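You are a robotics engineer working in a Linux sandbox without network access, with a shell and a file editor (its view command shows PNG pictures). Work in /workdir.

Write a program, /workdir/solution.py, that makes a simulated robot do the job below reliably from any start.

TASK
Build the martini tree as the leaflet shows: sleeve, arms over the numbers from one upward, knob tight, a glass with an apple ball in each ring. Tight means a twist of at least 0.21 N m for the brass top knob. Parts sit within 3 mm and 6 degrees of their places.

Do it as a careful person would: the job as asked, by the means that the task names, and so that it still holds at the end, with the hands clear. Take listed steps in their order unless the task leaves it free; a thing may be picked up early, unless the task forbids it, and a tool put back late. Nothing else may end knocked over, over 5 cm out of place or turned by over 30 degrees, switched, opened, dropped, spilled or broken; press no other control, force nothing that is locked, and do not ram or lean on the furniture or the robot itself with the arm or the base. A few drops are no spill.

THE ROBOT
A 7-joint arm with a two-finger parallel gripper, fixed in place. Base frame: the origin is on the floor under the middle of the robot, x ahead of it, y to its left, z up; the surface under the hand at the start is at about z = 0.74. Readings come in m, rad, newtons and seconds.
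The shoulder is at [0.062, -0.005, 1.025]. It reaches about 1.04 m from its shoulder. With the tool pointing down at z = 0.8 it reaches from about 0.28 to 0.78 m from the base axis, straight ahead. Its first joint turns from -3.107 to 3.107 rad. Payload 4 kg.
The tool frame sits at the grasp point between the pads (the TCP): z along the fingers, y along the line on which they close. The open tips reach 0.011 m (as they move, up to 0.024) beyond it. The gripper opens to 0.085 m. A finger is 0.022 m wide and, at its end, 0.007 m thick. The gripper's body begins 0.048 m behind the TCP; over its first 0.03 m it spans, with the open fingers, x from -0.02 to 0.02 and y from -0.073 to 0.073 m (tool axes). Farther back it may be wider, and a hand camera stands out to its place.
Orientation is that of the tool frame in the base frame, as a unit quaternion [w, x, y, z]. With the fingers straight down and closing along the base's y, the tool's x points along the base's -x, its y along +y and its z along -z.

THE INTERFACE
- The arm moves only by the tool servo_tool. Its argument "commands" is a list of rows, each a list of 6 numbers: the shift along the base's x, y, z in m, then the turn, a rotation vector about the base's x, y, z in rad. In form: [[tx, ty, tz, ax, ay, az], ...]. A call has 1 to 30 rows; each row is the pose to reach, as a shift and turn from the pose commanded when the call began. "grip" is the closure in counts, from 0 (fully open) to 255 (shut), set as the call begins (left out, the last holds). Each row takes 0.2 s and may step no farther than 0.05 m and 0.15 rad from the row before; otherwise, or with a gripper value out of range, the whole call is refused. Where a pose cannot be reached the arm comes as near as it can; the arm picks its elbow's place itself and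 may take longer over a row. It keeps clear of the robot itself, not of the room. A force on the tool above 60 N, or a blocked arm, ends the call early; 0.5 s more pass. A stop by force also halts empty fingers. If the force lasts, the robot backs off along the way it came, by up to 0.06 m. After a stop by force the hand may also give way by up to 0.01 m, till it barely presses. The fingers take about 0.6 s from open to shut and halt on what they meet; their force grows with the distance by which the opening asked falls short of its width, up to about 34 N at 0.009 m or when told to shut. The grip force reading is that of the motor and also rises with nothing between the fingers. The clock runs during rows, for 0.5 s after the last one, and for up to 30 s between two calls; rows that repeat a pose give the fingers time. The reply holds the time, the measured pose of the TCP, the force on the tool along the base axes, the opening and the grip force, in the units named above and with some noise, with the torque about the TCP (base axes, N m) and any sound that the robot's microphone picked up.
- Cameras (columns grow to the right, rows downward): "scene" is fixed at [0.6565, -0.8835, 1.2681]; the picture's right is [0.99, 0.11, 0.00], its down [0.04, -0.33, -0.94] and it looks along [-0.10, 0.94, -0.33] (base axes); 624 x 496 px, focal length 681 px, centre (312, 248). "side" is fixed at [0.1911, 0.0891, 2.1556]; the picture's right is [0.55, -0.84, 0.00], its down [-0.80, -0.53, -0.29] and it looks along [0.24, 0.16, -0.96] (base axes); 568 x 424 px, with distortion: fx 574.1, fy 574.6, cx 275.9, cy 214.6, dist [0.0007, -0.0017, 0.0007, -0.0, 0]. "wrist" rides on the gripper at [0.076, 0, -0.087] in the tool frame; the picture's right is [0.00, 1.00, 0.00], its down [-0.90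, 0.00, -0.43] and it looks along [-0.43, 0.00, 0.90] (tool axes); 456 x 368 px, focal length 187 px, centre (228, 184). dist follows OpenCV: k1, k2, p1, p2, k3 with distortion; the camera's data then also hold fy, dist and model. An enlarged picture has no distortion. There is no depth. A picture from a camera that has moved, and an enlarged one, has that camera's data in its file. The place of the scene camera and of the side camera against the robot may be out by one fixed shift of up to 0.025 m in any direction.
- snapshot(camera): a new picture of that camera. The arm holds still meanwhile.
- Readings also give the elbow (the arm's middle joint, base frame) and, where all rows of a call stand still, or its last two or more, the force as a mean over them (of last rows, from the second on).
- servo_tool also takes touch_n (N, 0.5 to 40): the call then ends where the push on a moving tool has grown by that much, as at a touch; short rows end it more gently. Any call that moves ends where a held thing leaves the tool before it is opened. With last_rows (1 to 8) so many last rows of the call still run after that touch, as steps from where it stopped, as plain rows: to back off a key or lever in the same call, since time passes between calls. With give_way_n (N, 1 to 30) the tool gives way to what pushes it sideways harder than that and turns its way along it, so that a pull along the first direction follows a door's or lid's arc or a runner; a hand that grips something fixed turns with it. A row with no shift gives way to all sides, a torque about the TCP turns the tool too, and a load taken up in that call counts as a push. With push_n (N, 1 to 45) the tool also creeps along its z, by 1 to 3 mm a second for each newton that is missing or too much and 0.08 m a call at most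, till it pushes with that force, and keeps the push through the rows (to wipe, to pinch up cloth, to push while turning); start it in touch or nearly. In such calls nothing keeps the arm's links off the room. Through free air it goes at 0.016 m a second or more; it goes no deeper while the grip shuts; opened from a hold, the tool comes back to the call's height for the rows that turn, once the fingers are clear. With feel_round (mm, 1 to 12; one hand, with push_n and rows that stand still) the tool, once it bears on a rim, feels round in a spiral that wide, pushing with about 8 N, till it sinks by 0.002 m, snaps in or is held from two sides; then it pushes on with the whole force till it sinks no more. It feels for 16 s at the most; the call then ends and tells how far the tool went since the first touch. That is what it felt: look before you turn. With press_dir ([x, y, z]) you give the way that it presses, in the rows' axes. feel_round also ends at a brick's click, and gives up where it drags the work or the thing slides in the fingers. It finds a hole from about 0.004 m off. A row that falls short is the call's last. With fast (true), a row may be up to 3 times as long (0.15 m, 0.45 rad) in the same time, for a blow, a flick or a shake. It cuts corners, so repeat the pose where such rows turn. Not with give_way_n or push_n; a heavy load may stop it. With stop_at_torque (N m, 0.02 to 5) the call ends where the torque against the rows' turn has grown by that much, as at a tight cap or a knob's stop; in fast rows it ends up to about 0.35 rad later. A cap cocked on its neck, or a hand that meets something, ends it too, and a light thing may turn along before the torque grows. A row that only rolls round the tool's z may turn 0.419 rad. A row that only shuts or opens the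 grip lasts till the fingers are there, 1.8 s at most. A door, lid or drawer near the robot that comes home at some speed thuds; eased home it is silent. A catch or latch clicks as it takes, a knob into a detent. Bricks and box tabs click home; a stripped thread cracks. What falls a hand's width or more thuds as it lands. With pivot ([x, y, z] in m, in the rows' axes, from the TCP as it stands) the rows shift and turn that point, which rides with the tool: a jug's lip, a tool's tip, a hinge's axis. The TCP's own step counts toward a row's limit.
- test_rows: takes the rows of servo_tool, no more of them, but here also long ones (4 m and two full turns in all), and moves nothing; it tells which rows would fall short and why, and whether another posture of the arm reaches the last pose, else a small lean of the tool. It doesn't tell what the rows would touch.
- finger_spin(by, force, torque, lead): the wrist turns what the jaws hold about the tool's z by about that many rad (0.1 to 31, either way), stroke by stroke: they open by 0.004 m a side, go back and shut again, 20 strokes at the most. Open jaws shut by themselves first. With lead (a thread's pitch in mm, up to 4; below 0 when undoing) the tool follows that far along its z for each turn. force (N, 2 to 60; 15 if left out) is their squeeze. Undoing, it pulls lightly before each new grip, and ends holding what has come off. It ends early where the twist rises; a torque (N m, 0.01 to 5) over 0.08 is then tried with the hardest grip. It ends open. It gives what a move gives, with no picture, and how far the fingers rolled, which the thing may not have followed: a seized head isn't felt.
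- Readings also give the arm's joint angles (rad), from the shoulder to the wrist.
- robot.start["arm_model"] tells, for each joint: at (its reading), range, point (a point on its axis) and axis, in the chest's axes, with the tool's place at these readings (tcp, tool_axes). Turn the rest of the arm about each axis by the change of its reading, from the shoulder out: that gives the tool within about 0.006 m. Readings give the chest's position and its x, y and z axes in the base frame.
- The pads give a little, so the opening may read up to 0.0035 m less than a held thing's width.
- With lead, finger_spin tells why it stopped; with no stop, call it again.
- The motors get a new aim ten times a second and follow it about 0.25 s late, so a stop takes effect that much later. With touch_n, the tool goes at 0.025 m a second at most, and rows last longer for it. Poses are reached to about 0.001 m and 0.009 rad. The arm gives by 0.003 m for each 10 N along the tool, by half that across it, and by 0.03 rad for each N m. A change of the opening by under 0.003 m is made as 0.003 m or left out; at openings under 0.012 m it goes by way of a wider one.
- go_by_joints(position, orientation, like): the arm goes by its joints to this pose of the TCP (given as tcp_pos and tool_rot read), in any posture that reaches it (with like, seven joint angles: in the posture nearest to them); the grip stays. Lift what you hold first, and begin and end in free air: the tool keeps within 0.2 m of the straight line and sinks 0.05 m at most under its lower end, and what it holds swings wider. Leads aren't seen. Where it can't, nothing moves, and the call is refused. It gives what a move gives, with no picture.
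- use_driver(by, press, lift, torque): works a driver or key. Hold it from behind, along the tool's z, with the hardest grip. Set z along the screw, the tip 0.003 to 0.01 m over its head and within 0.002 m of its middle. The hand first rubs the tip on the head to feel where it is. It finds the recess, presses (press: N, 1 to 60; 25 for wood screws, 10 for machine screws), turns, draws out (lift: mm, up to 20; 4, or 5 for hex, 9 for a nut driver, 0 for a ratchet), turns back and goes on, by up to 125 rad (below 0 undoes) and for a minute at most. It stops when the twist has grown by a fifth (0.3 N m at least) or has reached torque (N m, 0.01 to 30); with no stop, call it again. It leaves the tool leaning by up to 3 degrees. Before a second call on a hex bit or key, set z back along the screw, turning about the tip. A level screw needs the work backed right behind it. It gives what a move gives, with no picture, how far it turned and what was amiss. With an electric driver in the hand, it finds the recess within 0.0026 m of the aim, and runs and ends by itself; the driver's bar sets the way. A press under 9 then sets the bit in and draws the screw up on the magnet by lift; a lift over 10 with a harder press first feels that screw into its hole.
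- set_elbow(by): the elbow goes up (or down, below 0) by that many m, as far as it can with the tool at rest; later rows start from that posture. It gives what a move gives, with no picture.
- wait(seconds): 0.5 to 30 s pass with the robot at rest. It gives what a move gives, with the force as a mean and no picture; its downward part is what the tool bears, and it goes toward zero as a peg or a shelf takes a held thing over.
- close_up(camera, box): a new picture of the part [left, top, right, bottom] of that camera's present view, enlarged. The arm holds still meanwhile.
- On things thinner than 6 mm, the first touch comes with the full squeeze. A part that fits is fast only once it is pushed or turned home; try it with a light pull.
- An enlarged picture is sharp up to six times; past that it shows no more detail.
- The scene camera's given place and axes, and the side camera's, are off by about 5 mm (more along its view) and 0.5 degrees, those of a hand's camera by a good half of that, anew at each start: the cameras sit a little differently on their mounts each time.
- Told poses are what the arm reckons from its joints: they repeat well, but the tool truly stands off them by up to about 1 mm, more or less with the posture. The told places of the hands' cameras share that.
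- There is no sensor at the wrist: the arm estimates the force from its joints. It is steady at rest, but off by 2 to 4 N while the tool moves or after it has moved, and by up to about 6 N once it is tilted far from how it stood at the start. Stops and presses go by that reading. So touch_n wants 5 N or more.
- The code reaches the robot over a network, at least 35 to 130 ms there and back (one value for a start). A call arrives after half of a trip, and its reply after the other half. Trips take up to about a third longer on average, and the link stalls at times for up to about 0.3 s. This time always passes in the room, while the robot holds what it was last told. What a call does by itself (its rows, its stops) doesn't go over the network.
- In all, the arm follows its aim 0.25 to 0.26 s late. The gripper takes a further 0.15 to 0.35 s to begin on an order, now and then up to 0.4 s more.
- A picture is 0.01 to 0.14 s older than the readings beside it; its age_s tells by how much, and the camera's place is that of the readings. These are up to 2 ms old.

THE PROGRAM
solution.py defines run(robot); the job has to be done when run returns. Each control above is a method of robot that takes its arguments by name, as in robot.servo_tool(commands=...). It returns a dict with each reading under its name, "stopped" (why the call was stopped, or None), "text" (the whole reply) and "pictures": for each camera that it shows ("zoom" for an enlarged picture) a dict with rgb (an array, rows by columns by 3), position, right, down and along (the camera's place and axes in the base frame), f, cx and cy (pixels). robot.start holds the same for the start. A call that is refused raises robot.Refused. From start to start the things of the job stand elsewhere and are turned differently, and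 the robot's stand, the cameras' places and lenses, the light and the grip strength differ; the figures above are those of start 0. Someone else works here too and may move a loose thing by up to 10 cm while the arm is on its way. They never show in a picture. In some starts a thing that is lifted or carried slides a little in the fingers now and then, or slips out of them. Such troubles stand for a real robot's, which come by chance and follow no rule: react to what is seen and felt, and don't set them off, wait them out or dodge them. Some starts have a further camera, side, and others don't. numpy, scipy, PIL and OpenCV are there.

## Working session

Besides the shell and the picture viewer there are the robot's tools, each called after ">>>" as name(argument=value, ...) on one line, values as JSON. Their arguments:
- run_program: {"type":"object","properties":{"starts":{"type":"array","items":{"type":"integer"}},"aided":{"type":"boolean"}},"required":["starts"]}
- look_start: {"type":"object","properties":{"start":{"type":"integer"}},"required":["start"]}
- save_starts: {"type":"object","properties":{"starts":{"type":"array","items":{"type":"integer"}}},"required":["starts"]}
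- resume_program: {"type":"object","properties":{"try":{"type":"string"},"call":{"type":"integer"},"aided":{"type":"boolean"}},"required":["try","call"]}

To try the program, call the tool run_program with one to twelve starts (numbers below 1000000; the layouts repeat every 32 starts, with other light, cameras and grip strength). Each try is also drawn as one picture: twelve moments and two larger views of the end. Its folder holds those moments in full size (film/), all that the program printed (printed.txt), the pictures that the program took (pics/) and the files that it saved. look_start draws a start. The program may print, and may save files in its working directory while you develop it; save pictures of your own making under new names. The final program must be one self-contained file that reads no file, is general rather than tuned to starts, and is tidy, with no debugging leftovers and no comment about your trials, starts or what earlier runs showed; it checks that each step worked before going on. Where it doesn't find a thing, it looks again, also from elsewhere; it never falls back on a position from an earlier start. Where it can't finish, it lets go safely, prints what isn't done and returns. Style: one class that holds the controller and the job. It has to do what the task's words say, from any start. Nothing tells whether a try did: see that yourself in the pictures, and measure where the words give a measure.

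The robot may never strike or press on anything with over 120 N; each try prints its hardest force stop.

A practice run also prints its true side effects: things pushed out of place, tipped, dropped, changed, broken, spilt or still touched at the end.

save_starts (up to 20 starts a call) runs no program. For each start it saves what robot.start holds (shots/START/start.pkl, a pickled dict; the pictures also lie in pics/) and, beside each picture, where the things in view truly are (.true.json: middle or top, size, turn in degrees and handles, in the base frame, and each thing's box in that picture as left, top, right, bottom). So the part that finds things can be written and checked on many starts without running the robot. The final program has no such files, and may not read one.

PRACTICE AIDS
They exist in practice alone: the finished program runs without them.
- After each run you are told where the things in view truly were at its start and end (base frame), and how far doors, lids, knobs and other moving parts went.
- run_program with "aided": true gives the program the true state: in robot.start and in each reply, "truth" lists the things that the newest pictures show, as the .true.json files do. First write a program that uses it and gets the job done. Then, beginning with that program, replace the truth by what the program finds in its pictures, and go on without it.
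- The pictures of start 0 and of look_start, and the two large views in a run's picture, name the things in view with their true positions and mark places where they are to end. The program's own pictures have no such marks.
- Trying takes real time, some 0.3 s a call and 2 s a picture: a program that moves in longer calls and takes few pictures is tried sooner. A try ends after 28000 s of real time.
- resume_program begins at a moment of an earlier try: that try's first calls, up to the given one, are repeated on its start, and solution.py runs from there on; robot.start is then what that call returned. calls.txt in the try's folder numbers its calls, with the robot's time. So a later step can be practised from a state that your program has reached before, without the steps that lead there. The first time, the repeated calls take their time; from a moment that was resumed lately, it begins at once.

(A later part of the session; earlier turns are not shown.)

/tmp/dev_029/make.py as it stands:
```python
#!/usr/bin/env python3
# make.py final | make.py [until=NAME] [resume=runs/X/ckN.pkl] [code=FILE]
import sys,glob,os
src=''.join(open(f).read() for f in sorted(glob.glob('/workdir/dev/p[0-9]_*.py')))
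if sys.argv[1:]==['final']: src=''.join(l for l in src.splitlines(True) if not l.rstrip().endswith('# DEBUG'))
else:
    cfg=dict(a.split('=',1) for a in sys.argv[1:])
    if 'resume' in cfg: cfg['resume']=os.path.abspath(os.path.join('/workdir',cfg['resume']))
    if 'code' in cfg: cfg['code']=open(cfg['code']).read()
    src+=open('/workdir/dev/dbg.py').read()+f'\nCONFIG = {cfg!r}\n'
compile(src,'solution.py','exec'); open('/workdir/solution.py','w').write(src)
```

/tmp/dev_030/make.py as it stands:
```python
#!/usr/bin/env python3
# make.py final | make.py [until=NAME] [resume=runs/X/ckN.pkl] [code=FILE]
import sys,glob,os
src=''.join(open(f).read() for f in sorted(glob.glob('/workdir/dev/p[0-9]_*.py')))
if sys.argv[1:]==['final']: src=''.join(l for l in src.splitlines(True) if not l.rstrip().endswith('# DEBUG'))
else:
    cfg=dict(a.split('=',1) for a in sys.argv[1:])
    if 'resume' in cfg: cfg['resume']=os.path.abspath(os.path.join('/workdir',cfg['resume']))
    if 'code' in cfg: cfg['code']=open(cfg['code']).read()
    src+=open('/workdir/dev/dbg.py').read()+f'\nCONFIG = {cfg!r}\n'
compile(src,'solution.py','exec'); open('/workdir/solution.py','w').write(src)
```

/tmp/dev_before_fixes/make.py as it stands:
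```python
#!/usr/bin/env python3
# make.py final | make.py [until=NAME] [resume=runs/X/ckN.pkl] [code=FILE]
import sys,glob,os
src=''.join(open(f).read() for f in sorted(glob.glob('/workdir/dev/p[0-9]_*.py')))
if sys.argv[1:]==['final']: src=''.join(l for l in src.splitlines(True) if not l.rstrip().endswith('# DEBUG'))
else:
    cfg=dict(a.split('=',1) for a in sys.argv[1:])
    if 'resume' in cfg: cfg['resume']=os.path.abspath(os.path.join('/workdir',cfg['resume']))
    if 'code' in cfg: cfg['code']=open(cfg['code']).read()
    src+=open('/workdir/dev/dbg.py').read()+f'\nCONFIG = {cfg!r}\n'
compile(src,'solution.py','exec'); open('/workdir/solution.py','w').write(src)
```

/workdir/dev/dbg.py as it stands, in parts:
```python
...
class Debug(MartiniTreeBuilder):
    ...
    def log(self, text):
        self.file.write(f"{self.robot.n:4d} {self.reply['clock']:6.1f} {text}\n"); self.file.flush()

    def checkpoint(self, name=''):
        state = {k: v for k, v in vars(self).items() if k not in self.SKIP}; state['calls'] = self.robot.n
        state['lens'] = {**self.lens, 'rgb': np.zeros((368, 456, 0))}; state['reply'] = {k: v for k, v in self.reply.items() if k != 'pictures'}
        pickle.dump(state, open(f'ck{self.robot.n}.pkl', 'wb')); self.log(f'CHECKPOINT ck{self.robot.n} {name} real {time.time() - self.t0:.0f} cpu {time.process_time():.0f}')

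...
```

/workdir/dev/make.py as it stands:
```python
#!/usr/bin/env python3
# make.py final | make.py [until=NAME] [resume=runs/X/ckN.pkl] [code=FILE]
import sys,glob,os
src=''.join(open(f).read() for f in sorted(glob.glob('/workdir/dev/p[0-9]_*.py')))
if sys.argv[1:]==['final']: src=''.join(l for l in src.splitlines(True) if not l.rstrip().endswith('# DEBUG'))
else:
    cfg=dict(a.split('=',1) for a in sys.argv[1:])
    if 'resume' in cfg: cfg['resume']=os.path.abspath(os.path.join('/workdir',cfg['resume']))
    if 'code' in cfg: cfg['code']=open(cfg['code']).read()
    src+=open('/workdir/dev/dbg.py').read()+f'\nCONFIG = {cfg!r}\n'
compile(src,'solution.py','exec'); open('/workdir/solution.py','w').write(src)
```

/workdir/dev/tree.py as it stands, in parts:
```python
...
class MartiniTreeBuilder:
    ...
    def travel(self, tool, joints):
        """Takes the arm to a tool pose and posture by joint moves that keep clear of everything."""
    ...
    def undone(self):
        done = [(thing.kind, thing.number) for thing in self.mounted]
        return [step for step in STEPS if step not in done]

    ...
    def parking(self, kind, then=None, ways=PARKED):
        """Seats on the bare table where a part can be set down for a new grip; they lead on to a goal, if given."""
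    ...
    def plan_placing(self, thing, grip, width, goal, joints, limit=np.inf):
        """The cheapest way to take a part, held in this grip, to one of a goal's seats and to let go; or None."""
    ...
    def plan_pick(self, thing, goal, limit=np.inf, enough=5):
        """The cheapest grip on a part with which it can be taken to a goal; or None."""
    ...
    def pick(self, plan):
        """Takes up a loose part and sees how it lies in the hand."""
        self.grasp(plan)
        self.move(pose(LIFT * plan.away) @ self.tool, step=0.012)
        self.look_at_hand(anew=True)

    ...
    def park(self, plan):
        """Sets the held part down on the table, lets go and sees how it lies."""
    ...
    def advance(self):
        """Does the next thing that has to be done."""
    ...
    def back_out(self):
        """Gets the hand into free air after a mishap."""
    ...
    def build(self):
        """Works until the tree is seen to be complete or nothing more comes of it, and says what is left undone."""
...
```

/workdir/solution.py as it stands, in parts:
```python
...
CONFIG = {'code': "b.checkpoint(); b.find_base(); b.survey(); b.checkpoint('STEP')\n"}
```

```bash
cd /workdir && cat dev/p7_job.py
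```

```text
    # ----------------------------------------------------------------------------------- handling

    def grasp(self, plan):
        """Closes the fingers on a part, looking at it on the way down."""
        thing, target = plan.thing, plan.path[-1]
        self.travel(plan.path[0], plan.joints[0])
        self.set_opening(plan.width + SLACK[thing.kind])
        self.way_out, self.in_doubt = self.tool, True
        self.check_around(thing)
        for height in (0.025, 0):
            self.watch_base()
            before = thing.pose
            if not self.measure(thing, [self.close_up(surface(thing))], (0.002, 0.002, 0.001), 0.02):
                raise Mishap(f"the {thing.kind} is not where it was")
            pinch = carry(inv(before) @ target, fingertip(plan.width) * UP)[2] * UP
            target = shifted(target, carry(thing.pose, pinch) - carry(before, pinch),
                             np.cross(before[:3, 2], thing.pose[:3, 2]), carry(before, pinch))
            self.move(pose(height * plan.away) @ target, touch=8)
        self.set_opening(plan.width - SQUEEZE[thing.kind])
        thing.grip, thing.width, thing.setbacks = in_hand(thing.kind, inv(self.tool) @ thing.pose), plan.width, 0
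        self.loose, self.mounted = without(self.loose, thing), without(self.mounted, thing)
        self.held, thing.source = thing, Record(above=plan.path[0], joints=plan.joints[0], tool=self.tool)
        if not self.holding() or abs(self.opening + 0.001 - plan.width) > 0.004:
            self.let_go()
            raise Mishap(f"the fingers did not close on the {thing.kind}")
        self.in_doubt = False

    def pick(self, plan):
        """Takes up a loose part and sees how it lies in the hand."""
        self.grasp(plan)
        self.move(pose(LIFT * plan.away) @ self.tool, step=0.012)
        self.look_at_hand(anew=True)

    def check_around(self, thing):
        """Makes sure that what stood round a part is still in its place."""
        near = [other for other in without(self.loose, thing) if norm(middle(other) - middle(thing)) < 0.12]
        view = self.close_up(np.vstack([surface(other) for other in near + [thing]]))
        for other in near:
            if (in_sight(view, surface(other)[::8]).mean() > 0.9 and self.setbacks < 3
                    and self.is_gone(other, [view], (0.002, 0.002, 0.0001), 0.002)):
                raise Mishap(f"a {other.kind} near the {thing.kind} is not where it was")

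    def look_at_hand(self, anew=False):
        """Measures how the held part lies in the hand; unless it has just been taken, it should lie as before."""
        thing, before = self.held, self.held.grip
        if not self.holding():
            raise Mishap(f"the {thing.kind} has slipped out of the fingers")
        view = self.close_up(carry(self.tool @ before, cloud(thing.kind)), 0.006)
        turns = turn("z", np.array([0, -12, 12, -24, 24, 36] if anew and thing.kind == "sleeve" else [0]) * DEG)
        pinch = carry(self.tool, (fingertip(thing.width) - 0.008) * UP)
        swings = [(0, angle) for angle in (0, -7, 7, -14, 14, -22, 22, -30, 30)] + [(angle, 0) for angle in (-5, 5, -10, 10)]
        for slips in ([(0, (0, 0))], product((0, 0.005, 0.01), swings)):
            starts = [shifted(self.tool @ before @ turned, -drop * UP, self.tool[:3, :2] @ swing * DEG, pinch)
                      for (drop, swing), turned in product(slips, turns)]
            thing.pose = starts[0]
            seen = self.measure(thing, [view], 0.002, 0.03, 0.08, starts=starts)
            if thing.score > SURE[thing.kind]:
                break
        if not seen:
            raise Mishap(f"cannot make out the {thing.kind} in the hand")
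        thing.grip = in_hand(thing.kind, inv(self.tool) @ thing.pose)
        if not anew and (norm(thing.grip[:3, 3] - before[:3, 3]) > 0.008 or norm(thing.grip[:3, 2] - before[:3, 2]) > 0.1):
            raise Mishap(f"the {thing.kind} has slid in the fingers")

    def look_at_base(self, *views):
        if not self.measure(self.base, views, (0.002, 0.002, 1e-5), 1e-5, 0.001):
            self.disc = None
            raise Mishap("the base is not where it was")
        self.base.pose = turned_to_marks(self.base.pose, views)

    def let_go(self):
        """Opens the fingers and draws them back; until it is seen again, the part may lie anywhere."""
        thing, self.held, self.in_doubt = self.held, None, True
        thing.pose = self.tool @ thing.grip
        self.set_opening(thing.width + SLACK[thing.kind])
        self.way_out = self.tool @ pose(-0.07 * UP)
        self.move(self.way_out, step=0.012)
        return thing

    def over(self, seat, height):
        """The tool pose that has the held part at a height over its seat."""
        return lifted(self.base.pose @ seat, height) @ inv(self.held.grip)

    def height_over(self, seat):
        return (self.tool @ self.held.grip - self.base.pose @ seat)[2, 3]

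    def lower(self, seat, height, force=6, step=0.01):
        """Lowers the held part to a height over its seat; tells how far over that it has come to stand."""
        target, opening = self.over(seat, height), self.held.width + SLACK[self.held.kind]
        if self.clearance(between([self.tool, target], 0.006), opening, self.obstacles(), 0.001) <= 0:
            raise Mishap(f"the {self.held.kind} lies so in the fingers that the hand would touch something")
        self.slide(target, step, force)
        if not self.holding():
            raise Mishap(f"the {self.held.kind} has slipped out of the fingers")
        return self.height_over(seat) - height

    def thread(self, seat, entry):
        """Feels the held part past the edge that it meets at this height over its seat."""
        for attempt in range(8):
            aim = pose(0.0007 * attempt ** 0.5 * heading(2.4 * attempt)) @ seat
            self.lower(aim, entry + 0.004)
            self.look_at_hand()
            if self.lower(aim, entry - 0.015, 5, 0.003) < 0.005:
                return
        raise Mishap(f"the {self.held.kind} does not go in")

    def come_over_rod(self, plan):
        """Measures the rod's top from aside, then brings the held part over it."""
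        self.look_at_base(self.close_up(surface(self.base)), self.close_up(carry(self.base.pose, corners(0.012, SHOULDER))))
        self.way_out = self.over(plan.seat, plan.goal.rise)
        self.move(self.way_out)
        self.look_at_hand()

    def stack(self, plan, number):
        """Guides the held sleeve or arm down the rod."""
        self.come_over_rod(plan)
        self.thread(plan.seat, SHOULDER - carry(plan.seat, cloud(self.held.kind))[:, 2].min())
        if self.lower(plan.seat, -0.001, 10) > 0.003 and self.lower(plan.seat, -0.001, 20) > 0.008:
            raise Mishap(f"the {self.held.kind} sticks on the rod")

    def screw_on(self, plan, number):
        """Sets the held knob on the stud and turns it tight."""
        self.come_over_rod(plan)
        for attempt in range(8):
            aim = pose(0.0007 * attempt ** 0.5 * heading(2.4 * attempt)) @ plan.seat
            self.lower(aim, 0.004)
            self.look_at_hand()
            if self.lower(aim, -0.009, 6, 0.003) < 0.0055:
                return self.tighten(plan, number)
        raise Mishap("the knob does not go on the stud")

    def twist(self):
        """Turns the knob on a little with the hardest grip and tells the twist, by the torque that letting go takes off."""
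        self.set_opening(0)
        self.move(self.tool @ turn("z", 0.12))
        wound = self.reply["torque"][2]
        self.set_opening(self.held.width + SLACK["knob"])
        return wound - self.reply["torque"][2]

    def tighten(self, plan, number):
        """Spins the knob between the fingers down the stud until it is tight on the arms."""
        for _ in range(6):
            stopped = self.read(self.robot.finger_spin(by=31, lead=PITCH_MM, torque=1.35 * TIGHT)) or ""
            self.way_out = lifted(self.tool, 0.05)
            if stopped:
                break
            self.slide(lifted(self.tool, -self.height_over(self.rest("knob", number))), touch=8)
        self.tight = "rose to the torque" in stopped or any(self.twist() > 1.1 * TIGHT for _ in range(3))

    def hang(self, plan, number):
        """Lowers the held glass, foot first, through an arm's ring."""
        arm = self.part_on_tree("arm", number)
        view = self.close_up(carry(arm.pose, circle(RING_OUTER, 0, RING_AT)[:, :3]))
        if self.is_gone(arm, [view], (0.002, 0.002, 0.0003), 0.003, starts=arm.pose @ PLAY):
            self.disc = None
            raise Mishap("the ring is not where it was")
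        seat = self.seats("glass", number)[plan.index]
        self.thread(seat, GLASS_WAIST)
        self.settle(plan, number)

    def settle(self, plan, number):
        """Sets the held glass upright into the ring round its stem; it is never drawn out again, as its foot may catch."""
        seat = min(self.seats("glass", number), key=lambda seat: norm(self.over(seat, 0) - self.tool))
        with suppress(Mishap):
            self.lower(seat, 0.012, 5)
            self.look_at_hand()
        with suppress(Mishap):
            if self.lower(seat, 0, 5, 0.004) > 0.004:
                self.lower(seat, 0, 7, 0.004)

    def fill(self, plan, number):
        """Brings the held ball into the mouth of a glass."""
        glass = self.part_on_tree("glass", number)
        if self.is_gone(glass, [self.close_up(surface(glass))], (0.002, 0.002, 0.001)):
            self.disc = None
            raise Mishap("the glass is not where it was")
        if self.lower(self.seats("ball", number)[plan.index], 0, 5) > 0.003:
            raise Mishap("the hand met something over the glass")

    def rest(self, kind, number):
        """The pose in the base's frame that a part has on the finished tree."""
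        if kind == "knob":
            return pose((DISC + SLEEVE + KIT["arm"] * HUB) * UP)
        if kind == "ball":
            return pose(carry(self.part_on_tree("glass", number).seat, BALL_SEAT * UP))
        return self.seats(kind, number)[0]

    def note_if_seated(self, kind, number, views):
        """Counts a part as mounted if the views show it in its place on the tree; a knob that stands higher is slack."""
        thing = Record(kind=kind, number=number, pose=self.base.pose @ self.rest(kind, number))
        starts = lifted(thing.pose, np.c_[[0, 0.004, 0.008, 0.012] if kind == "knob" else [0]])
        if not self.measure(thing, views, (0.001, 0.001, 0.0005), 0.05 if kind == "glass" else 0.003, starts=starts):
            return False
        if kind == "knob" and thing.pose[2, 3] > starts[0, 2, 3] + 0.0035:
            self.tight = False
        self.mounted.append(thing)
        return True

    def mount(self, plan, work):
        """Does this work with the held part on the tree, lets go and sees that the part is in its place."""
        kind, number = self.undone()[0]
        self.reviewed = False
        work(plan, number)
        self.let_go()
        view = self.close_up(carry(self.base.pose @ self.rest(kind, number), cloud(kind)))
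        if not self.note_if_seated(kind, number, [view]):
            raise Mishap(f"the {kind} is not in its place on the tree")

    def park(self, plan):
        """Sets the held part down on the table, lets go and sees how it lies."""
        with suppress(Mishap):
            self.look_at_hand()
        self.lower(plan.seat, -0.001)
        thing = self.let_go()
        self.loose.append(thing)
        view = self.close_up(surface(thing))
        if not any(self.measure(thing, [view], 0.003, 0.05, 0.2, reach) for reach in (0.003, 0.007)):
            raise Mishap(f"the {thing.kind} is not where it was let go")

    def turn_over(self, plan):
        """Stands an arm that is held from below on its ring, and turns the fingers on its hub until they hold from above."""
        self.look_at_hand()
        self.lower(plan.seat, -0.002)
        arm = self.tool @ self.held.grip
        pinch = carry(arm, HUB / 2 * UP)
        twist = self.tool[:3, 1] * np.sign(self.held.grip[1, 1]) * (np.arccos(-self.held.grip[2, 2]) - 15 * DEG)
        for _ in range(5):
            self.move(shifted(self.tool, twist=twist / 5, about=pinch))
            self.held.grip = inv(self.tool) @ arm
        self.way_out = lifted(self.tool, 0.05)
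        self.move(self.way_out)
        self.look_at_hand(anew=True)

    def put_back(self):
        """Sets the held part down where it was taken, or, if there is no way there, on what is under it."""
        source = self.held.source
        try:
            self.travel(source.above, source.joints)
            self.slide(lifted(source.tool, -0.002), touch=6)
        except NoWay:
            self.slide(lifted(self.tool, TABLE - self.tool[2, 3]), touch=6)
        self.let_go()

    def put_down(self):
        """Takes the held part to the tree, or else to the table; after some setbacks with it, it is set down anyhow."""
        thing, in_doubt = self.held, self.in_doubt
        goals = self.goals(thing.kind) if thing.setbacks < 3 else [self.parking(thing.kind)] * (thing.setbacks < 6)
        plans = (self.plan_placing(thing, thing.grip, thing.width, goal, self.joints) for goal in goals)
        plan = next(filter(None, plans), None)
        if plan is None:
            self.put_back()
            raise Mishap(f"found no place for the {thing.kind}")
        self.travel(plan.path[0], plan.joints[0])
        self.way_out = self.tool
        if plan.goal.ways is PARKED:
            self.park(plan)
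        elif plan.goal.ways is ON_ITS_RING:
            self.turn_over(plan)
        else:
            self.look_at_hand()
            self.mount(plan, {"knob": self.screw_on, "glass": self.hang, "ball": self.fill}.get(thing.kind, self.stack))
        self.in_doubt = in_doubt

    def amiss(self):
        """The parts on the tree that need a hand: a knob that is not tight, and glasses that hang askew."""
        askew = min(ASKEW + 0.5 * DEG * self.mendings, 6 * DEG)
        return [thing for thing in self.mounted if thing.kind == "knob" and not self.tight
                or thing.kind == "glass" and thing.pose[2, 2] < np.cos(askew)]

    def mend(self, thing):
        """Takes hold of a part on the tree again, to tighten it or to set it upright."""
        self.setbacks += 1
        self.mendings += 1
        plan = self.plan_pick(thing, self.goal(thing.kind, thing.number))
        if plan is None:
            self.in_doubt = True
            raise Mishap(f"found no grip on the {thing.kind} on the tree")
        self.grasp(plan)
        self.mount(plan.placing, self.tighten if thing.kind == "knob" else self.settle)
        self.in_doubt = False

    # ------------------------------------------------------------------------------------ the job

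    def review_tree(self):
        """Looks at the tree from three sides to see which parts are on it, and gives the views."""
        centre = self.base.pose[:3, 3]
        views = self.from_three_sides(centre, np.vstack([circle(CROWN, height)[:, :3] for height in (0, ROD_TOP)]) + centre)
        self.look_at_base(*views)
        for thing in self.tree()[1:]:
            if thing.kind == "arm":
                self.measure(thing, views, (0.0005, 0.0005, 0.0003), 0.003, starts=thing.pose @ PLAY)
            if thing.kind in ("glass", "ball") and self.is_gone(thing, views, 0.001, 0.05):
                self.mounted = without(self.mounted, thing)
        undone = self.undone()
        for kind, number in [step for step in undone if step == undone[0] or step[0] == undone[0][0] == "ball"]:
            self.note_if_seated(kind, number, views)
        self.reviewed = True
        return views

    def advance(self):
        """Does the next thing that has to be done."""
        if self.disc is None:
            self.find_base()
        elif self.held:
            self.put_down()
        elif self.in_doubt:
            self.survey()
        elif not self.reviewed and self.undone()[:1] in ([("glass", 0)], [("ball", 0)], []):
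            self.review_tree()
        elif self.amiss():
            self.mend(self.amiss()[0])
        else:
            self.pick(self.choose())

    def back_out(self):
        """Gets the hand into free air after a mishap."""
        self.setbacks += 1
        self.read(self.robot.wait(seconds=0.5))
        if self.held and not self.holding():
            self.set_opening(self.held.width + SLACK[self.held.kind])
            self.held, self.in_doubt = None, True
        if self.held:
            self.held.setbacks += 1
        if self.way_out is not None and self.slide(self.way_out, 0.01, 8 if self.held else 20) and self.held:
            with suppress(Mishap):
                self.let_go()  # it has caught on something

    def build(self):
        """Works until the tree is seen to be complete or nothing more comes of it, and says what is left undone."""
        fewest, fruitless = len(STEPS), 0
        while (self.undone() or self.amiss() or not self.reviewed) and fruitless < 40:
            try:
                self.advance()
            except (Mishap, self.robot.Refused) as mishap:
                self.log(f"MISHAP {mishap}")  # DEBUG
                print(f"Trying again: {str(mishap).split(';')[0]}.")
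                if CONFIG.get("strict"): return  # DEBUG
                self.back_out()
            fruitless += 1
            if len(self.undone()) < fewest:
                fewest, fruitless, self.setbacks = len(self.undone()), 0, 0
        if self.held:
            with suppress(Mishap, self.robot.Refused):
                self.put_back()
        left = [f"{kind} {number + 1}" for kind, number in self.undone() + [(part.kind, part.number) for part in self.amiss()]]
        print(f"Not done: {', '.join(left)}." if left else "The martini tree is built.")


def run(robot):
    MartiniTreeBuilder(robot).build()
```

```bash
cd /workdir && export OMP_NUM_THREADS=1; grep -n "STOCK" runs/032_start10/log.txt | cut -c1-900; cat dev/dbg.py; python dev/make.py resume=runs/031_start13/ck372.pkl until=knob
```

```text
39: 112  119.3 STOCK 16 a0.93[179. 502. 756.]<0 a0.92[226. 542. 756.]<0 a0.92[131. 462. 756.]<0 a0.90[273. 583. 756.]<0 a0.85[320. 623. 756.]<0 s0.87[372. 512. 783.]<0 g0.82[636. 184. 798.]<0 g0.81[689. 112. 798.]<0 g0.80[567. 134. 798.]<0 g0.77[704. 234. 798.]<0 g0.61[793. 278. 790.]<1 b0.86[516.  47. 758.]<4 b0.86[651.  63. 757.]<2 b0.85[626.  98. 758.]<3 b0.84[642.  -9. 749.]<2 b0.69[493.  97. 761.]<8
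54: 175  196.7 STOCK 17 a0.93[179. 502. 756.]<0 a0.92[226. 542. 756.]<0 a0.92[131. 462. 756.]<0 a0.90[273. 583. 756.]<0 a0.85[320. 623. 756.]<0 s0.87[372. 512. 783.]<0 g0.82[636. 184. 798.]<0 g0.81[689. 112. 798.]<0 g0.80[567. 134. 798.]<0 g0.77[704. 234. 798.]<0 g0.61[793. 278. 790.]<1 b0.86[516.  47. 758.]<4 b0.86[651.  63. 757.]<2 b0.85[626.  98. 758.]<3 b0.84[642.  -9. 749.]<2 b0.69[493.  97. 761.]<8 k0.80[306. 335. 754.]<92


# ======================================================================================== DEBUG ONLY
import os, pickle, time, traceback, json
np.set_printoptions(precision=1, suppress=True, linewidth=200)


class Proxy:
    def __init__(self, robot, count):
        self._r, self.n, self.start, self.Refused, self.log = robot, count, robot.start, robot.Refused, None
        self.q = robot.start['joint angles']

    def __getattr__(self, name):
        def call(**k):
            self.n += 1
            try:
                r = getattr(self._r, name)(**k)
            except self.Refused as e:
                self.n -= 1
                self.log(f'  {name} REFUSED {str(e)[:200]} from {np.round(self.q, 2).tolist()} like {np.round(k.get("like", []), 2).tolist()}'); raise
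            self.q = r.get('joint angles', self.q)
            if name not in ('close_up', 'snapshot', 'wait'):
                extra = {a: b for a, b in k.items() if a not in ('commands', 'position', 'orientation', 'like')}
                last = np.array(k['commands'][-1]) * 1000 if 'commands' in k else ''
                if 'like' in k: last, extra = np.round(k['like'], 2).tolist(), f"off {abs(np.array(k['like']) - self.q).max():.2f}"
                self.log(f"  {name} {last} {extra} -> p{np.array(r['tcp_pos']) * 1000} F{np.array(r['ft_force'])} T{np.array(r['torque']) * 100} w{r['gripper_width'] * 1000:.1f}/{r['grip_force']:.0f}"
                         + (f" STOP {r['stopped']}" if r['stopped'] else ''))
                told = [l for l in r['text'].splitlines() if l.strip() and l.split(':')[0].strip() not in
                        ('clock', 'tcp_pos', 'tool_rot', 'ft_force', 'torque', 'gripper_width', 'grip_force', 'joint angles', 'elbow', 'chest position', 'chest axes', 'mean force', "joints allow a turn about the tool's z of")]
                if told: self.log('     TEXT ' + ' | '.join(told)[:500])
            return r
        return call


class Debug(MartiniTreeBuilder):
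    SKIP = ('robot', 'file', 't0')

    def __init__(self, robot, resume=None):
        self.file, self.t0, self.shots, self.done = open('log.txt', 'w'), time.time(), 0, 0
        proxy = Proxy(robot, 0); proxy.log = self.log
        if resume:
            state = pickle.load(open(resume, 'rb')); proxy.n = state.pop('calls'); vars(self).update(state)
            self.robot = proxy; self.read(robot.start); self.lag = np.zeros(6)
            for k, v in dict(in_doubt=False, way_out=None, tight=any(t.kind == 'knob' for t in self.mounted), reviewed=False, setbacks=0, mendings=0).items(): vars(self).setdefault(k, v)
            if self.held: vars(self.held).setdefault('setbacks', 0)
        else:
            super().__init__(proxy)

    def log(self, text):
        self.file.write(f"{self.robot.n:4d} {self.reply['clock']:6.1f} {text}\n"); self.file.flush()

    def checkpoint(self, name=''):
        state = {k: v for k, v in vars(self).items() if k not in self.SKIP}; state['calls'] = self.robot.n
        state['lens'] = {**self.lens, 'rgb': np.zeros((368, 456, 0))}; state['reply'] = {k: v for k, v in self.reply.items() if k != 'pictures'}
        pickle.dump(state, open(f'ck{self.robot.n}.pkl', 'wb')); self.log(f'CHECKPOINT ck{self.robot.n} {name} real {time.time() - self.t0:.0f} cpu {time.process_time():.0f}')

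    def dump(self, view, name, **more):
        d = {k: v for k, v in vars(view).items() if k not in ('edges', 'planes')}
        d['image'] = cv2.imencode('.jpg', view.image.clip(0, 255).astype(np.uint8), [cv2.IMWRITE_JPEG_QUALITY, 97, cv2.IMWRITE_JPEG_SAMPLING_FACTOR, cv2.IMWRITE_JPEG_SAMPLING_FACTOR_444])[1]
        pickle.dump({**d, **more}, open(name + '.pkl', 'wb'))

    def measure(self, thing, views, *a, **k):
        before = thing.pose.copy()
        ok = super().measure(thing, views, *a, **k)
        self.shots += 1
        d = difference(before, thing.pose)
        self.log(f"SEE {self.shots} {thing.kind}{'(held)' if thing is self.held else ''} {thing.score:.2f} {'' if ok else 'NOT THERE'} d{(carry(thing.pose, MIDDLE[thing.kind] if thing.kind != 'arm' else (0, 0, 0)) - carry(before, MIDDLE[thing.kind] if thing.kind != 'arm' else (0, 0, 0))) * 1000} r{d[3:] / DEG} at{thing.pose[:3, 3] * 1000} tilt {np.degrees(np.arccos(min(1, thing.pose[2, 2]))):.1f}")
        others = [(o.kind, o.pose if o is not self.held else self.tool @ o.grip) for o in self.tree() + self.loose + [self.held] if o and o is not thing]
        self.dump(views[-1], f'see{self.shots:03d}', kind=thing.kind, before=before, after=thing.pose, score=thing.score, others=others, args=(a, k))
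        return ok

    def take_stock(self, views, *a):
        for i, v in enumerate(views): self.dump(v, f'surv{self.robot.n}_{i}')
        found = super().take_stock(views, *a)
        self.log(f'STOCK {len(found)} ' + ' '.join(f'{t.kind[0]}{t.score:.2f}{(middle(t) * 1000).round()}<{np.degrees(np.arccos(min(1, t.pose[2, 2]))):.0f}' for t in found))
        return found

    def mend(self, thing):
        self.log(f'MEND {thing.kind} {thing.number} tilt {np.degrees(np.arccos(thing.pose[2, 2])):.1f}'); super().mend(thing)

    def pick(self, plan):
        g = inv(plan.path[-1]) @ plan.thing.pose
        self.log(f"PICK {plan.thing.kind} at {middle(plan.thing) * 1000} cost {plan.cost:.1f} lean {np.degrees(np.arctan2(g[0, 2], -g[2, 2])):.0f} {'' if not plan.placing.goal.ways else 'to park' if plan.placing.goal.ways is PARKED else 'to turn'}")
        super().pick(plan)

    def advance(self):
        step = '%s %d' % (self.undone() + [('end', 0)])[0]
        if step == CONFIG.get('until'): raise SystemError('until')
        self.checkpoint(f"STEP {step} {'held ' + self.held.kind if self.held else ''}")
        super().advance()


def run(robot):
    builder = Debug(robot, CONFIG.get('resume'))
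    try:
        exec(CONFIG.get('code', 'builder.build()'), globals() | {'builder': builder, 'b': builder})
    except Exception:
        builder.log(traceback.format_exc()); print(traceback.format_exc()[-300:])
    truth = builder.robot._r.snapshot(camera='scene').get('truth')
    if truth:
        builder.log('TRUTH ' + json.dumps([(t['name'].split()[-1], t['centre'], t['yaw'], t['tilt'], t['foot_top_z']) for t in truth]))
    print(f'real {time.time() - builder.t0:.0f} cpu {time.process_time():.0f} calls {builder.robot.n}')
```

```bash
cd /workdir && export OMP_NUM_THREADS=1 && python dev/make.py resume=runs/031_start13/ck372.pkl "until=knob 0" && tail -2 solution.py; dev/lg 031_start13 360 380 200
```

```text
CONFIG = {'resume': '/workdir/runs/031_start13/ck372.pkl', 'until': 'knob 0'}
 360 573.4 sv [0. 0. 0. 0. 0. 0.] {'grip': 255} -> p[213.6 540.8 787.2] F[-1.7 -0.5 -1. ] w27.6/44
 361 574.8 sv [-0. -0.1 80. 0.5 4. 3.8] {} -> p[213.7 541.1 867.9] F[ 1.4 -1.4 -3.4] w27.6/44
 362 577.0 SEE 54 arm(held) 0.85 d[-0.7 -0.7 -0.1] r[ 0. -0.3 -0.7] at[212.1 541. 858.8] tilt 167.8
 362 577.0 CHECKPOINT ck362 STEP arm 4 held arm
 368 619.5 SEE 55 arm(held) 0.86 d[-3.3 -0.5 -0.1] r[-0. -0.1 0. ] at[665.8 38.6 830.2] tilt 169.1
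 369 619.5 sv [ 3.2 0.3 -61. -0.6 2.8 -0.8] {'touch_n': 6} -> p[670.4 39.4 779.4] F[-0.2 -1.2 -1.1] w27.6/44
 370 623.4 sv [0. 0. 0. 0. 0. 0.] {'grip': 138} -> p[670.5 39.4 778.3] F[ 0.4 -0.6 -2.1] w39.5/0
 371 624.6 sv [-1.7 0.7 70.8 -0.9 -1.5 0.6] {} -> p[669. 39.7 849.5] F[-0.7 -0.3 -4. ] w39.5/0
 372 626.7 SEE 56 arm 0.86 d[ 0. -0.1 -0.4] r[ 0.6 0.7 -0. ] at[669. 38.7 769.9] tilt 168.2
 372 626.7 CHECKPOINT ck372 STEP arm 4 
 372 626.7 PICK arm at [700.7 7. 752.4] cost 5.5 lean -168 to park
 376 659.0 sv [0. 0. 0. 0. 0. 0.] {'grip': 138} -> p[666.4 41.1 847.4] F[-0.7 0.7 -3.1] w39.5/0
 379 659.9 SEE 57 arm 0.87 d[ 0.2 -0.1 0.3] r[ 0.1 -0.2 -0.1] at[669.2 38.6 770.2] tilt 168.2
 380 659.9 sv [ 0.1 -0.3 -54.8 5.6 -1.5 -6.5] {'touch_n': 8} -> p[666.1 40.6 792.2] F[ 0.7 0.5 -2.8] w39.5/0
```

>>> resume_program(try="031_start13", call=372, aided=true)

```text
start 13: the program ran to its end; ended at 966 s after 216 calls; force stops 0; side effects: none; picture: runs/033_start13/film.png
truly, at the start (base frame, m): martini tree base middle [0.362, 0.417, 0.858], turned 53.0 degrees; long brass sleeve middle [0.233, 0.531, 0.783], turned 1.0 degrees; brass tree arm middle [0.06, 0.414, 0.76], turned -65.0 degrees; tasting glass middle [0.682, 0.315, 0.782], turned 68.0 degrees; apple ball middle [0.483, 0.022, 0.759], turned -106.0 degrees; brass tree arm middle [0.099, 0.525, 0.762], turned 138.0 degrees; tasting glass middle [0.526, 0.226, 0.79], turned -45.0 degrees; apple ball middle [0.476, 0.089, 0.759], turned 94.0 degrees; brass tree arm middle [0.141, 0.571, 0.762], turned 138.0 degrees; tasting glass middle [0.466, 0.165, 0.79], turned -45.0 degrees; apple ball middle [0.49, 0.071, 0.759], turned 150.0 degrees; brass tree arm middle [0.182, 0.617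, 0.762], turned 138.0 degrees; tasting glass middle [0.78, 0.273, 0.782], turned -58.0 degrees; apple ball middle [0.524, 0.054, 0.759], turned 137.0 degrees; brass tree arm middle [0.22, 0.763, 0.754], turned 134.0 degrees; tasting glass middle [0.59, 0.162, 0.79], turned -45.0 degrees
truly, at the end (base frame, m): martini tree base middle [0.362, 0.417, 0.858], turned 53.0 degrees; long brass sleeve middle [0.362, 0.418, 0.789], turned -37.0 degrees; brass tree arm middle [0.401, 0.445, 0.866], turned 35.0 degrees; tasting glass middle [0.682, 0.315, 0.782], turned 68.0 degrees; apple ball middle [0.483, 0.022, 0.759], turned -106.0 degrees; brass tree arm middle [0.346, 0.372, 0.949], turned -109.0 degrees; tasting glass middle [0.526, 0.226, 0.79], turned -45.0 degrees; apple ball middle [0.476, 0.089, 0.759], turned 94.0 degrees; brass tree arm middle [0.314, 0.418, 0.922], turned 179.0 degrees; tasting glass middle [0.466, 0.165, 0.79], turned -45.0 degrees; apple ball middle [0.49, 0.071, 0.759], turned 150.0 degrees; brass tree arm middle [0.4, 0.389, 0.838], turned -37.0 degrees; tasting glass middle [0.78, 0.273, 0.782], turned -58.0 degrees; apple ball middle [0.524, 0.054, 0.759], turned 137.0 degrees; brass tree arm middle [0.348, 0.463, 0.894], turned 107.0 degrees; tasting glass middle [0.59, 0.162, 0.79], turned -45.0 degrees
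Trying again: the arm is not where it was.
Trying again: stopped in row 8: the held thing left the tool.
<string>", line 1, in <module>
  File "solution.py", line 1845, in build
    self.advance()
    ~~~~~~~~~~~~^^
  File "solution.py", line 1950, in advance
    if step == CONFIG.get('until'): raise SystemError('until')
                                    ^^^^^^^^^^^^^^^^^^^^^^^^^^
SystemError: until

real 327 cpu 139 calls 587
```

```bash
cd /workdir && dev/lg 033_start13 370 600 200 | grep -v WATCH | cut -c1-210
```

```text
 372 625.9 CHECKPOINT ck372 STEP arm 4 
 372 625.9 PICK arm at [700.7 7. 752.4] cost 13.0 lean -120 to turn
 376 633.6 sv [0. 0. 0. 0. 0. 0.] {'grip': 138} -> p[654.9 40.8 856.7] F[-1.8 -2.1 -3. ] w38.7/0
 379 634.5 SEE 57 arm 0.00 NOT THERE d[0. 0. 0.] r[0. 0. 0.] at[669. 38.7 769.9] tilt 168.2
 379 634.5 MISHAP the arm is not where it was
 381 636.4 sv [0. 0. 0. 0. 0. 0.] {'touch_n': 20} -> p[654.9 40.8 856.7] F[-1.9 -2. -3.1] w38.7/0
 381 637.4 CHECKPOINT ck381 STEP arm 4 
 396 668.3 SEE 58 base 0.84 d[0. 0. 0.] r[-0. -0. -0.] at[360.7 417.1 739.6] tilt 0.0
 396 668.3 SEE 59 arm 0.78 d[0. 0.2 0.2] r[-0.1 -0.1 -0.1] at[360.8 417.3 823.1] tilt 0.5
 396 668.3 SEE 60 arm 0.71 d[0.3 0.1 0. ] r[ 0. -0. 0.2] at[360.9 417.7 851.4] tilt 0.2
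 396 668.3 SEE 61 arm 0.78 d[ 0.2 -0.3 0.1] r[0.1 0. 0. ] at[360.6 417.3 879.4] tilt 0.6
 396 668.3 SEE 62 arm 0.75 d[ 0. -0. -0.] r[-0. -0.2 0.1] at[360.8 417.2 906.8] tilt 0.8
 396 668.3 SEE 63 arm 0.14 NOT THERE d[0. 0. 0.] r[0. 0. 0.] at[360.6 417.2 936.1] tilt 0.0
 460 736.6 STOCK 12 g0.75[589. 162. 798.]<0 g0.72[465. 165. 798.]<0 g0.70[525. 225. 798.]<0 g0.62[682. 315. 790.]<0 g0.61[779. 273. 790.]<0 b0.87[523. 54. 759.]<9 b0.86[550. 91. 759.]<12 b0.85[482. 21
 460 736.6 CHECKPOINT ck460 STEP arm 4 
 460 736.6 PICK arm at [161.6 564.3 767.1] cost 7.2 lean -72 
 466 785.1 sv [0. 0. 0. 0. 0. 0.] {'grip': 138} -> p[208.4 546.2 861.8] F[-0.2 -0.1 -1.8] w38.7/0
 467 785.9 SEE 64 knob 0.85 d[-0.5 -0.2 -0. ] r[-0. -0. -0.1] at[204.2 474.8 746.7] tilt 1.9
 469 785.9 SEE 65 arm 0.77 d[-0.7 0.1 0.3] r[ 0.1 0.1 -0. ] at[190.6 527. 761.3] tilt 89.9
 470 785.9 sv [ -0.4 0.7 -55. 2. 3. -0.5] {'touch_n': 8} -> p[208.5 547.8 806.5] F[ 0.2 -0.1 -0.3] w38.7/0
 472 790.0 SEE 66 arm 0.72 d[0. 0.1 0.1] r[-0. -0. -0.] at[190.7 527.1 761.4] tilt 89.9
 473 790.0 sv [ -0.1 -0.2 -24.8 0.7 -2. -0.2] {'touch_n': 8} -> p[208.1 547. 781.4] F[ 0.6 1.7 -1.2] w38.7/0
 474 792.4 sv [0. 0. 0. 0. 0. 0.] {'grip': 255} -> p[208.2 547. 781.9] F[ 1. 1.2 -0.3] w27.6/44
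 475 793.6 sv [ 0.1 0. 79.6 -2.6 3.8 0.5] {} -> p[208.2 547.5 861.6] F[-1.2 0. -1.6] w0.0/36 STOP row 8: the held thing left the tool; the commanded pose is now the measured one
 475 795.9 MISHAP stopped in row 8: the held thing left the tool; the commanded pose is now the measured one
 477 797.1 sv [0. 0. 0. 0. 0. 0.] {'grip': 138} -> p[208.2 547.5 861.5] F[-1.3 -0.1 -1.5] w38.7/0
 478 798.5 sv [ 0.2 -1.3 0.3 -0.5 -9.2 -1.5] {'touch_n': 20} -> p[208.4 546.6 861.9] F[-1.9 1.1 -1. ] w38.7/0
 478 799.5 CHECKPOINT ck478 STEP arm 4 
 490 828.3 SEE 67 base 0.84 d[-0. -0. 0.] r[ 0. -0. -0.] at[360.6 417.1 739.6] tilt 0.0
 490 828.3 SEE 68 arm 0.78 d[-0.2 -0.2 0.1] r[-0. -0. 0.2] at[360.7 417.1 823.2] tilt 0.4
 490 828.3 SEE 69 arm 0.70 d[-0. 0.1 -0. ] r[ 0. -0. 0.] at[360.9 417.8 851.4] tilt 0.2
 490 828.3 SEE 70 arm 0.79 d[-0.1 -0.1 0.2] r[ 0.1 0. -0.1] at[360.4 417.2 879.6] tilt 0.5
 490 828.3 SEE 71 arm 0.76 d[0. 0.1 0. ] r[-0. -0.1 -0. ] at[360.8 417.2 906.9] tilt 0.9
 490 828.3 SEE 72 arm 0.13 NOT THERE d[0. 0. 0.] r[0. 0. 0.] at[360.6 417.2 936.1] tilt 0.0
 554 889.5 STOCK 12 a0.88[169. 571. 756.]<0 g0.76[589. 162. 798.]<0 g0.72[465. 165. 798.]<0 g0.70[525. 226. 798.]<0 g0.66[682. 315. 790.]<0 g0.60[779. 273. 790.]<0 b0.90[550. 91. 759.]<14 b0.89[523. 5
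 554 889.5 CHECKPOINT ck554 STEP arm 4 
 554 889.5 PICK arm at [169.5 570.7 755.6] cost 1.7 lean 12 
 560 929.3 sv [0. 0. 0. 0. 0. 0.] {'grip': 138} -> p[215.5 564.3 867.1] F[-1.4 -0.7 -4.5] w38.7/0
 563 930.1 SEE 73 arm 0.84 d[-0.3 -0.2 -0.3] r[ 0.3 -0. -0.1] at[216.4 565.5 747.3] tilt 0.2
 564 930.1 sv [ -0.4 -0.4 -55.5 10.6 1. 2.2] {'touch_n': 8} -> p[214.7 563.9 811.4] F[-0.4 -1.6 -3. ] w38.7/0
 566 934.0 SEE 74 arm 0.85 d[ 0.2 -0. 0.4] r[-0. -0. -0.4] at[216.6 565.5 747.7] tilt 0.2
 567 934.0 sv [ 0.4 -0.1 -24.5 -1.6 -1. -1.7] {'touch_n': 8} -> p[215. 564. 786.8] F[-0.4 -0.8 -2.9] w38.7/0
 568 936.4 sv [0. 0. 0. 0. 0. 0.] {'grip': 255} -> p[215. 563.9 786.7] F[ 0.2 -0.3 -2.9] w27.6/44
 569 937.6 sv [-0.3 0.2 79.8 3.9 2.1 -1.8] {} -> p[215.4 564.1 866.9] F[-0.4 -0.6 -5.3] w27.6/44
 570 939.9 SEE 75 arm(held) 0.88 d[-0.6 0.4 0. ] r[-0.3 0.1 0.7] at[216.4 566. 827.9] tilt 0.1
 570 939.9 CHECKPOINT ck570 STEP arm 4 held arm
 576 952.1 SEE 76 arm(held) 0.87 d[-0.8 1.5 -0. ] r[-0.2 -0.2 -0.3] at[394.5 347. 996.5] tilt 0.3
 578 952.1 SEE 77 base 0.92 d[0.2 0.3 0. ] r[-0. -0. 0.] at[360.9 417.5 739.6] tilt 0.0
 579 952.1 sv [-33.6 70.6 0. -0.8 4. -3.1] {} -> p[ 363.2 414.9 1035.3] F[-1.4 -1.8 -3.5] w27.6/44
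 580 955.2 SEE 78 arm(held) 0.81 d[ 0.1 -0.2 0.2] r[ 0. -0. -0.1] at[360.8 417.7 996.5] tilt 0.2
 581 955.2 sv [ -0. 0.1 -32.7 0.6 1.1 1.1] {'touch_n': 6} -> p[ 363.7 414.8 1002.7] F[-2. -2.5 -2.7] w27.6/44
 582 957.8 SEE 79 arm(held) 0.81 d[-0.4 0.3 0. ] r[0.1 0. 0.3] at[360.9 417.9 963.9] tilt 0.1
 583 957.8 sv [ 0.2 -0.3 -19. -0.9 -0. -5.2] {'touch_n': 5} -> p[363.7 414.6 983.8] F[ 0.7 0.6 -2.8] w27.6/44
 584 960.5 sv [ -0. -0.1 -10. 0.2 -1.1 0.4] {'touch_n': 10} -> p[363.7 414.2 974.8] F[-0.9 1.3 -2. ] w27.6/44
 585 961.7 sv [0. 0. 0. 0. 0. 0.] {'grip': 138} -> p[363.7 414. 973.4] F[-1.1 -0.5 -2.1] w38.7/0
 586 962.8 sv [ 7.3 -13.7 68.9 0.7 1.7 0.1] {} -> p[ 371.6 399.7 1043. ] F[-1.7 0.4 -2.4] w38.7/0
 587 964.8 SEE 80 arm 0.74 d[-0.4 -0.6 -0.2] r[-0. -0. 0.1] at[360.4 417. 935.9] tilt 0.1
 587 964.8 Traceback (most recent call last):
 587 964.8 TRUTH [["base", [0.362, 0.417, 0.858], 53.0, 0, [0.74, 0.977]], ["sleeve", [0.362, 0.418, 0.789], -37.0, 0, [0.754, 0.824]], ["arm", [0.401, 0.445, 0.866], 35.0, 0, [0.852, 0.88]], ["glass"
```

```bash
cd /workdir && export OMP_NUM_THREADS=1 && cat > /tmp/c_flip.py <<'EOF'
while b.undone()[0] != ('arm', 4) or b.held or b.in_doubt:
    try: b.advance()
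    except Mishap as m:
        b.log(f'MISHAP {m}'); b.back_out()
arm = [t for t in b.loose if t.kind == 'arm'][0]
b.checkpoint('STEP flip 0')
for pitch in (30, 45, 60):
    g = b.parking('arm', None, {'arm': [(180, pitch, 18)]})
    plan = b.plan_pick(arm, g)
    if plan: break
b.log(f'FLIP pitch {pitch}')
b.pick(plan)
p = b.plan_placing(b.held, b.held.grip, b.held.width, g, b.joints) or plan.placing
b.travel(p.path[0], p.joints[0]); b.way_out = b.tool
try: b.park(p)
except Mishap as m:
    b.log(f'MISHAP {m}'); b.back_out()
b.in_doubt = True
CONFIG['until'] = 'knob 0'
b.build()
EOF
python dev/make.py code=/tmp/c_flip.py
```

```text
(no output)
```

>>> run_program(starts=[18,16,11], aided=true)

```text
start 18: the program ran to its end; ended at 418 s after 281 calls; force stops 0; side effects: none; picture: runs/034_start18/film.png
truly, at the start (base frame, m): martini tree base middle [0.453, 0.334, 0.858], turned 66.0 degrees; long brass sleeve middle [0.433, 0.556, 0.754], turned -86.0 degrees; brass tree arm middle [0.113, 0.427, 0.762], turned 134.0 degrees; tasting glass middle [0.669, 0.238, 0.79], turned -49.0 degrees; apple ball middle [0.524, 0.008, 0.759], turned 120.0 degrees; brass tree arm middle [0.158, 0.469, 0.762], turned 134.0 degrees; tasting glass middle [0.605, 0.183, 0.79], turned -49.0 degrees; apple ball middle [0.552, 0.045, 0.759], turned 159.0 degrees; brass tree arm middle [0.203, 0.512, 0.762], turned 134.0 degrees; tasting glass middle [0.541, 0.127, 0.79], turned -49.0 degrees; apple ball middle [0.601, -0.048, 0.751], turned -136.0 degrees; brass tree arm middle [0.248, 0.555, 0.762], turned 134.0 degrees; tasting glass middle [0.819, 0.113, 0.763], turned -144.0 degrees; apple ball middle [0.609, 0.096, 0.759], turned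 111.0 degrees; brass tree arm middle [0.333, 0.639, 0.76], turned -152.0 degrees; tasting glass middle [0.664, 0.115, 0.79], turned -49.0 degrees
truly, at the end (base frame, m): martini tree base middle [0.453, 0.334, 0.858], turned 66.0 degrees; long brass sleeve middle [0.453, 0.334, 0.789], turned 120.0 degrees; brass tree arm middle [0.406, 0.324, 0.921], turned -168.0 degrees; tasting glass middle [0.669, 0.238, 0.79], turned -49.0 degrees; apple ball middle [0.524, 0.008, 0.759], turned 120.0 degrees; brass tree arm middle [0.158, 0.469, 0.762], turned 134.0 degrees; tasting glass middle [0.605, 0.183, 0.79], turned -49.0 degrees; apple ball middle [0.552, 0.045, 0.759], turned 159.0 degrees; brass tree arm middle [0.429, 0.375, 0.894], turned 120.0 degrees; tasting glass middle [0.541, 0.127, 0.79], turned -49.0 degrees; apple ball middle [0.601, -0.048, 0.751], turned -136.0 degrees; brass tree arm middle [0.484, 0.369, 0.866], turned 48.0 degrees; tasting glass middle [0.819, 0.113, 0.763], turned -144.0 degrees; apple ball middle [0.609, 0.096, 0.759], turned 111.0 degrees; brass tree arm middle [0.496, 0.315, 0.838], turned -24.0 degrees; tasting glass middle [0.664, 0.115, 0.79], turned -49.0 degrees
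  ~~~~^^^^^^^^^^^^^^^^^^^^^^^^^^^^^^^^^^^^^^^^^^^^^^^^^^^^^^^^^^^^^^^^^^^^^^^^^^^^^^^^^^^^^^^
  File "<string>", line 12, in <module>
  File "solution.py", line 1944, in pick
    g = inv(plan.path[-1]) @ plan.thing.pose
            ^^^^^^^^^
AttributeError: 'NoneType' object has no attribute 'path'

real 376 cpu 92 calls 277

start 16: the program ran to its end; ended at 417 s after 277 calls; force stops 0; side effects: none; picture: runs/034_start16/film.png
truly, at the start (base frame, m): martini tree base middle [0.488, -0.044, 0.858], turned -132.0 degrees; long brass sleeve middle [0.592, 0.097, 0.783], turned 149.0 degrees; brass tree arm middle [0.305, 0.156, 0.762], turned 90.0 degrees; tasting glass middle [0.577, -0.336, 0.79], turned -7.0 degrees; apple ball middle [0.308, -0.249, 0.751], turned 64.0 degrees; brass tree arm middle [0.393, 0.213, 0.762], turned 90.0 degrees; tasting glass middle [0.499, -0.29, 0.79], turned -91.0 degrees; apple ball middle [0.395, -0.419, 0.759], turned 148.0 degrees; brass tree arm middle [0.455, 0.213, 0.762], turned 90.0 degrees; tasting glass middle [0.414, -0.288, 0.79], turned -91.0 degrees; apple ball middle [0.429, -0.345, 0.759], turned 136.0 degrees; brass tree arm middle [0.517, 0.213, 0.762], turned 90.0 degrees; tasting glass middle [0.679, -0.419, 0.782], turned -157.0 degrees; apple ball middle [0.3, -0.409, 0.751], turned -14.0 degrees; brass tree arm middle [0.649, 0.226, 0.759], turned 1.0 degrees; tasting glass middle [0.497, -0.38, 0.79], turned -91.0 degrees
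truly, at the end (base frame, m): martini tree base middle [0.488, -0.044, 0.858], turned -132.0 degrees; long brass sleeve middle [0.488, -0.044, 0.789], turned 138.0 degrees; brass tree arm middle [0.453, -0.012, 0.838], turned 138.0 degrees; tasting glass middle [0.577, -0.336, 0.79], turned -7.0 degrees; apple ball middle [0.308, -0.249, 0.751], turned 64.0 degrees; brass tree arm middle [0.393, 0.213, 0.762], turned 90.0 degrees; tasting glass middle [0.499, -0.29, 0.79], turned -91.0 degrees; apple ball middle [0.395, -0.419, 0.759], turned 148.0 degrees; brass tree arm middle [0.535, -0.049, 0.921], turned -6.0 degrees; tasting glass middle [0.414, -0.288, 0.79], turned -91.0 degrees; apple ball middle [0.429, -0.345, 0.759], turned 136.0 degrees; brass tree arm middle [0.447, -0.068, 0.866], turned -150.0 degrees; tasting glass middle [0.679, -0.419, 0.782], turned -157.0 degrees; apple ball middle [0.3, -0.409, 0.751], turned -14.0 degrees; brass tree arm middle [0.498, -0.09, 0.894], turned -78.0 degrees; tasting glass middle [0.497, -0.38, 0.79], turned -91.0 degrees
  ~~~~^^^^^^^^^^^^^^^^^^^^^^^^^^^^^^^^^^^^^^^^^^^^^^^^^^^^^^^^^^^^^^^^^^^^^^^^^^^^^^^^^^^^^^^
  File "<string>", line 12, in <module>
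  File "solution.py", line 1944, in pick
    g = inv(plan.path[-1]) @ plan.thing.pose
            ^^^^^^^^^
AttributeError: 'NoneType' object has no attribute 'path'

real 367 cpu 89 calls 275

start 11: the program ran to its end; ended at 552 s after 374 calls; force stops 0; side effects: none; picture: runs/034_start11/film.png
truly, at the start (base frame, m): martini tree base middle [0.57, 0.343, 0.858], turned -11.0 degrees; long brass sleeve middle [0.447, 0.496, 0.783], turned -45.0 degrees; brass tree arm middle [0.244, 0.439, 0.762], turned 135.0 degrees; tasting glass middle [0.763, 0.238, 0.79], turned 150.0 degrees; apple ball middle [0.64, 0.051, 0.759], turned -131.0 degrees; brass tree arm middle [0.288, 0.483, 0.762], turned 135.0 degrees; tasting glass middle [0.654, 0.197, 0.79], turned -46.0 degrees; apple ball middle [0.604, 0.072, 0.759], turned 19.0 degrees; brass tree arm middle [0.332, 0.527, 0.762], turned 135.0 degrees; tasting glass middle [0.593, 0.137, 0.79], turned -46.0 degrees; apple ball middle [0.598, 0.038, 0.759], turned 38.0 degrees; brass tree arm middle [0.376, 0.57, 0.762], turned 135.0 degrees; tasting glass middle [0.839, 0.141, 0.782], turned -18.0 degrees; apple ball middle [0.704, 0.021, 0.751], turned -43.0 degrees; brass tree arm middle [0.446, 0.682, 0.759], turned 66.0 degrees; tasting glass middle [0.717, 0.132, 0.79], turned -46.0 degrees
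truly, at the end (base frame, m): martini tree base middle [0.57, 0.343, 0.858], turned -11.0 degrees; long brass sleeve middle [0.57, 0.343, 0.789], turned -173.0 degrees; brass tree arm middle [0.561, 0.297, 0.838], turned -101.0 degrees; tasting glass middle [0.763, 0.238, 0.79], turned 150.0 degrees; apple ball middle [0.64, 0.051, 0.759], turned -131.0 degrees; brass tree arm middle [0.605, 0.376, 0.894], turned 43.0 degrees; tasting glass middle [0.654, 0.197, 0.79], turned -46.0 degrees; apple ball middle [0.604, 0.072, 0.759], turned 19.0 degrees; brass tree arm middle [0.55, 0.387, 0.921], turned 114.0 degrees; tasting glass middle [0.593, 0.137, 0.79], turned -46.0 degrees; apple ball middle [0.598, 0.038, 0.759], turned 38.0 degrees; brass tree arm middle [0.376, 0.57, 0.762], turned 135.0 degrees; tasting glass middle [0.839, 0.141, 0.782], turned -18.0 degrees; apple ball middle [0.704, 0.021, 0.751], turned -43.0 degrees; brass tree arm middle [0.611, 0.32, 0.866], turned -29.0 degrees; tasting glass middle [0.717, 0.132, 0.79], turned -46.0 degrees
  ~~~~^^^^^^^^^^^^^^^^^^^^^^^^^^^^^^^^^^^^^^^^^^^^^^^^^^^^^^^^^^^^^^^^^^^^^^^^^^^^^^^^^^^^^^^
  File "<string>", line 12, in <module>
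  File "solution.py", line 1944, in pick
    g = inv(plan.path[-1]) @ plan.thing.pose
            ^^^^^^^^^
AttributeError: 'NoneType' object has no attribute 'path'

real 485 cpu 127 calls 372
```

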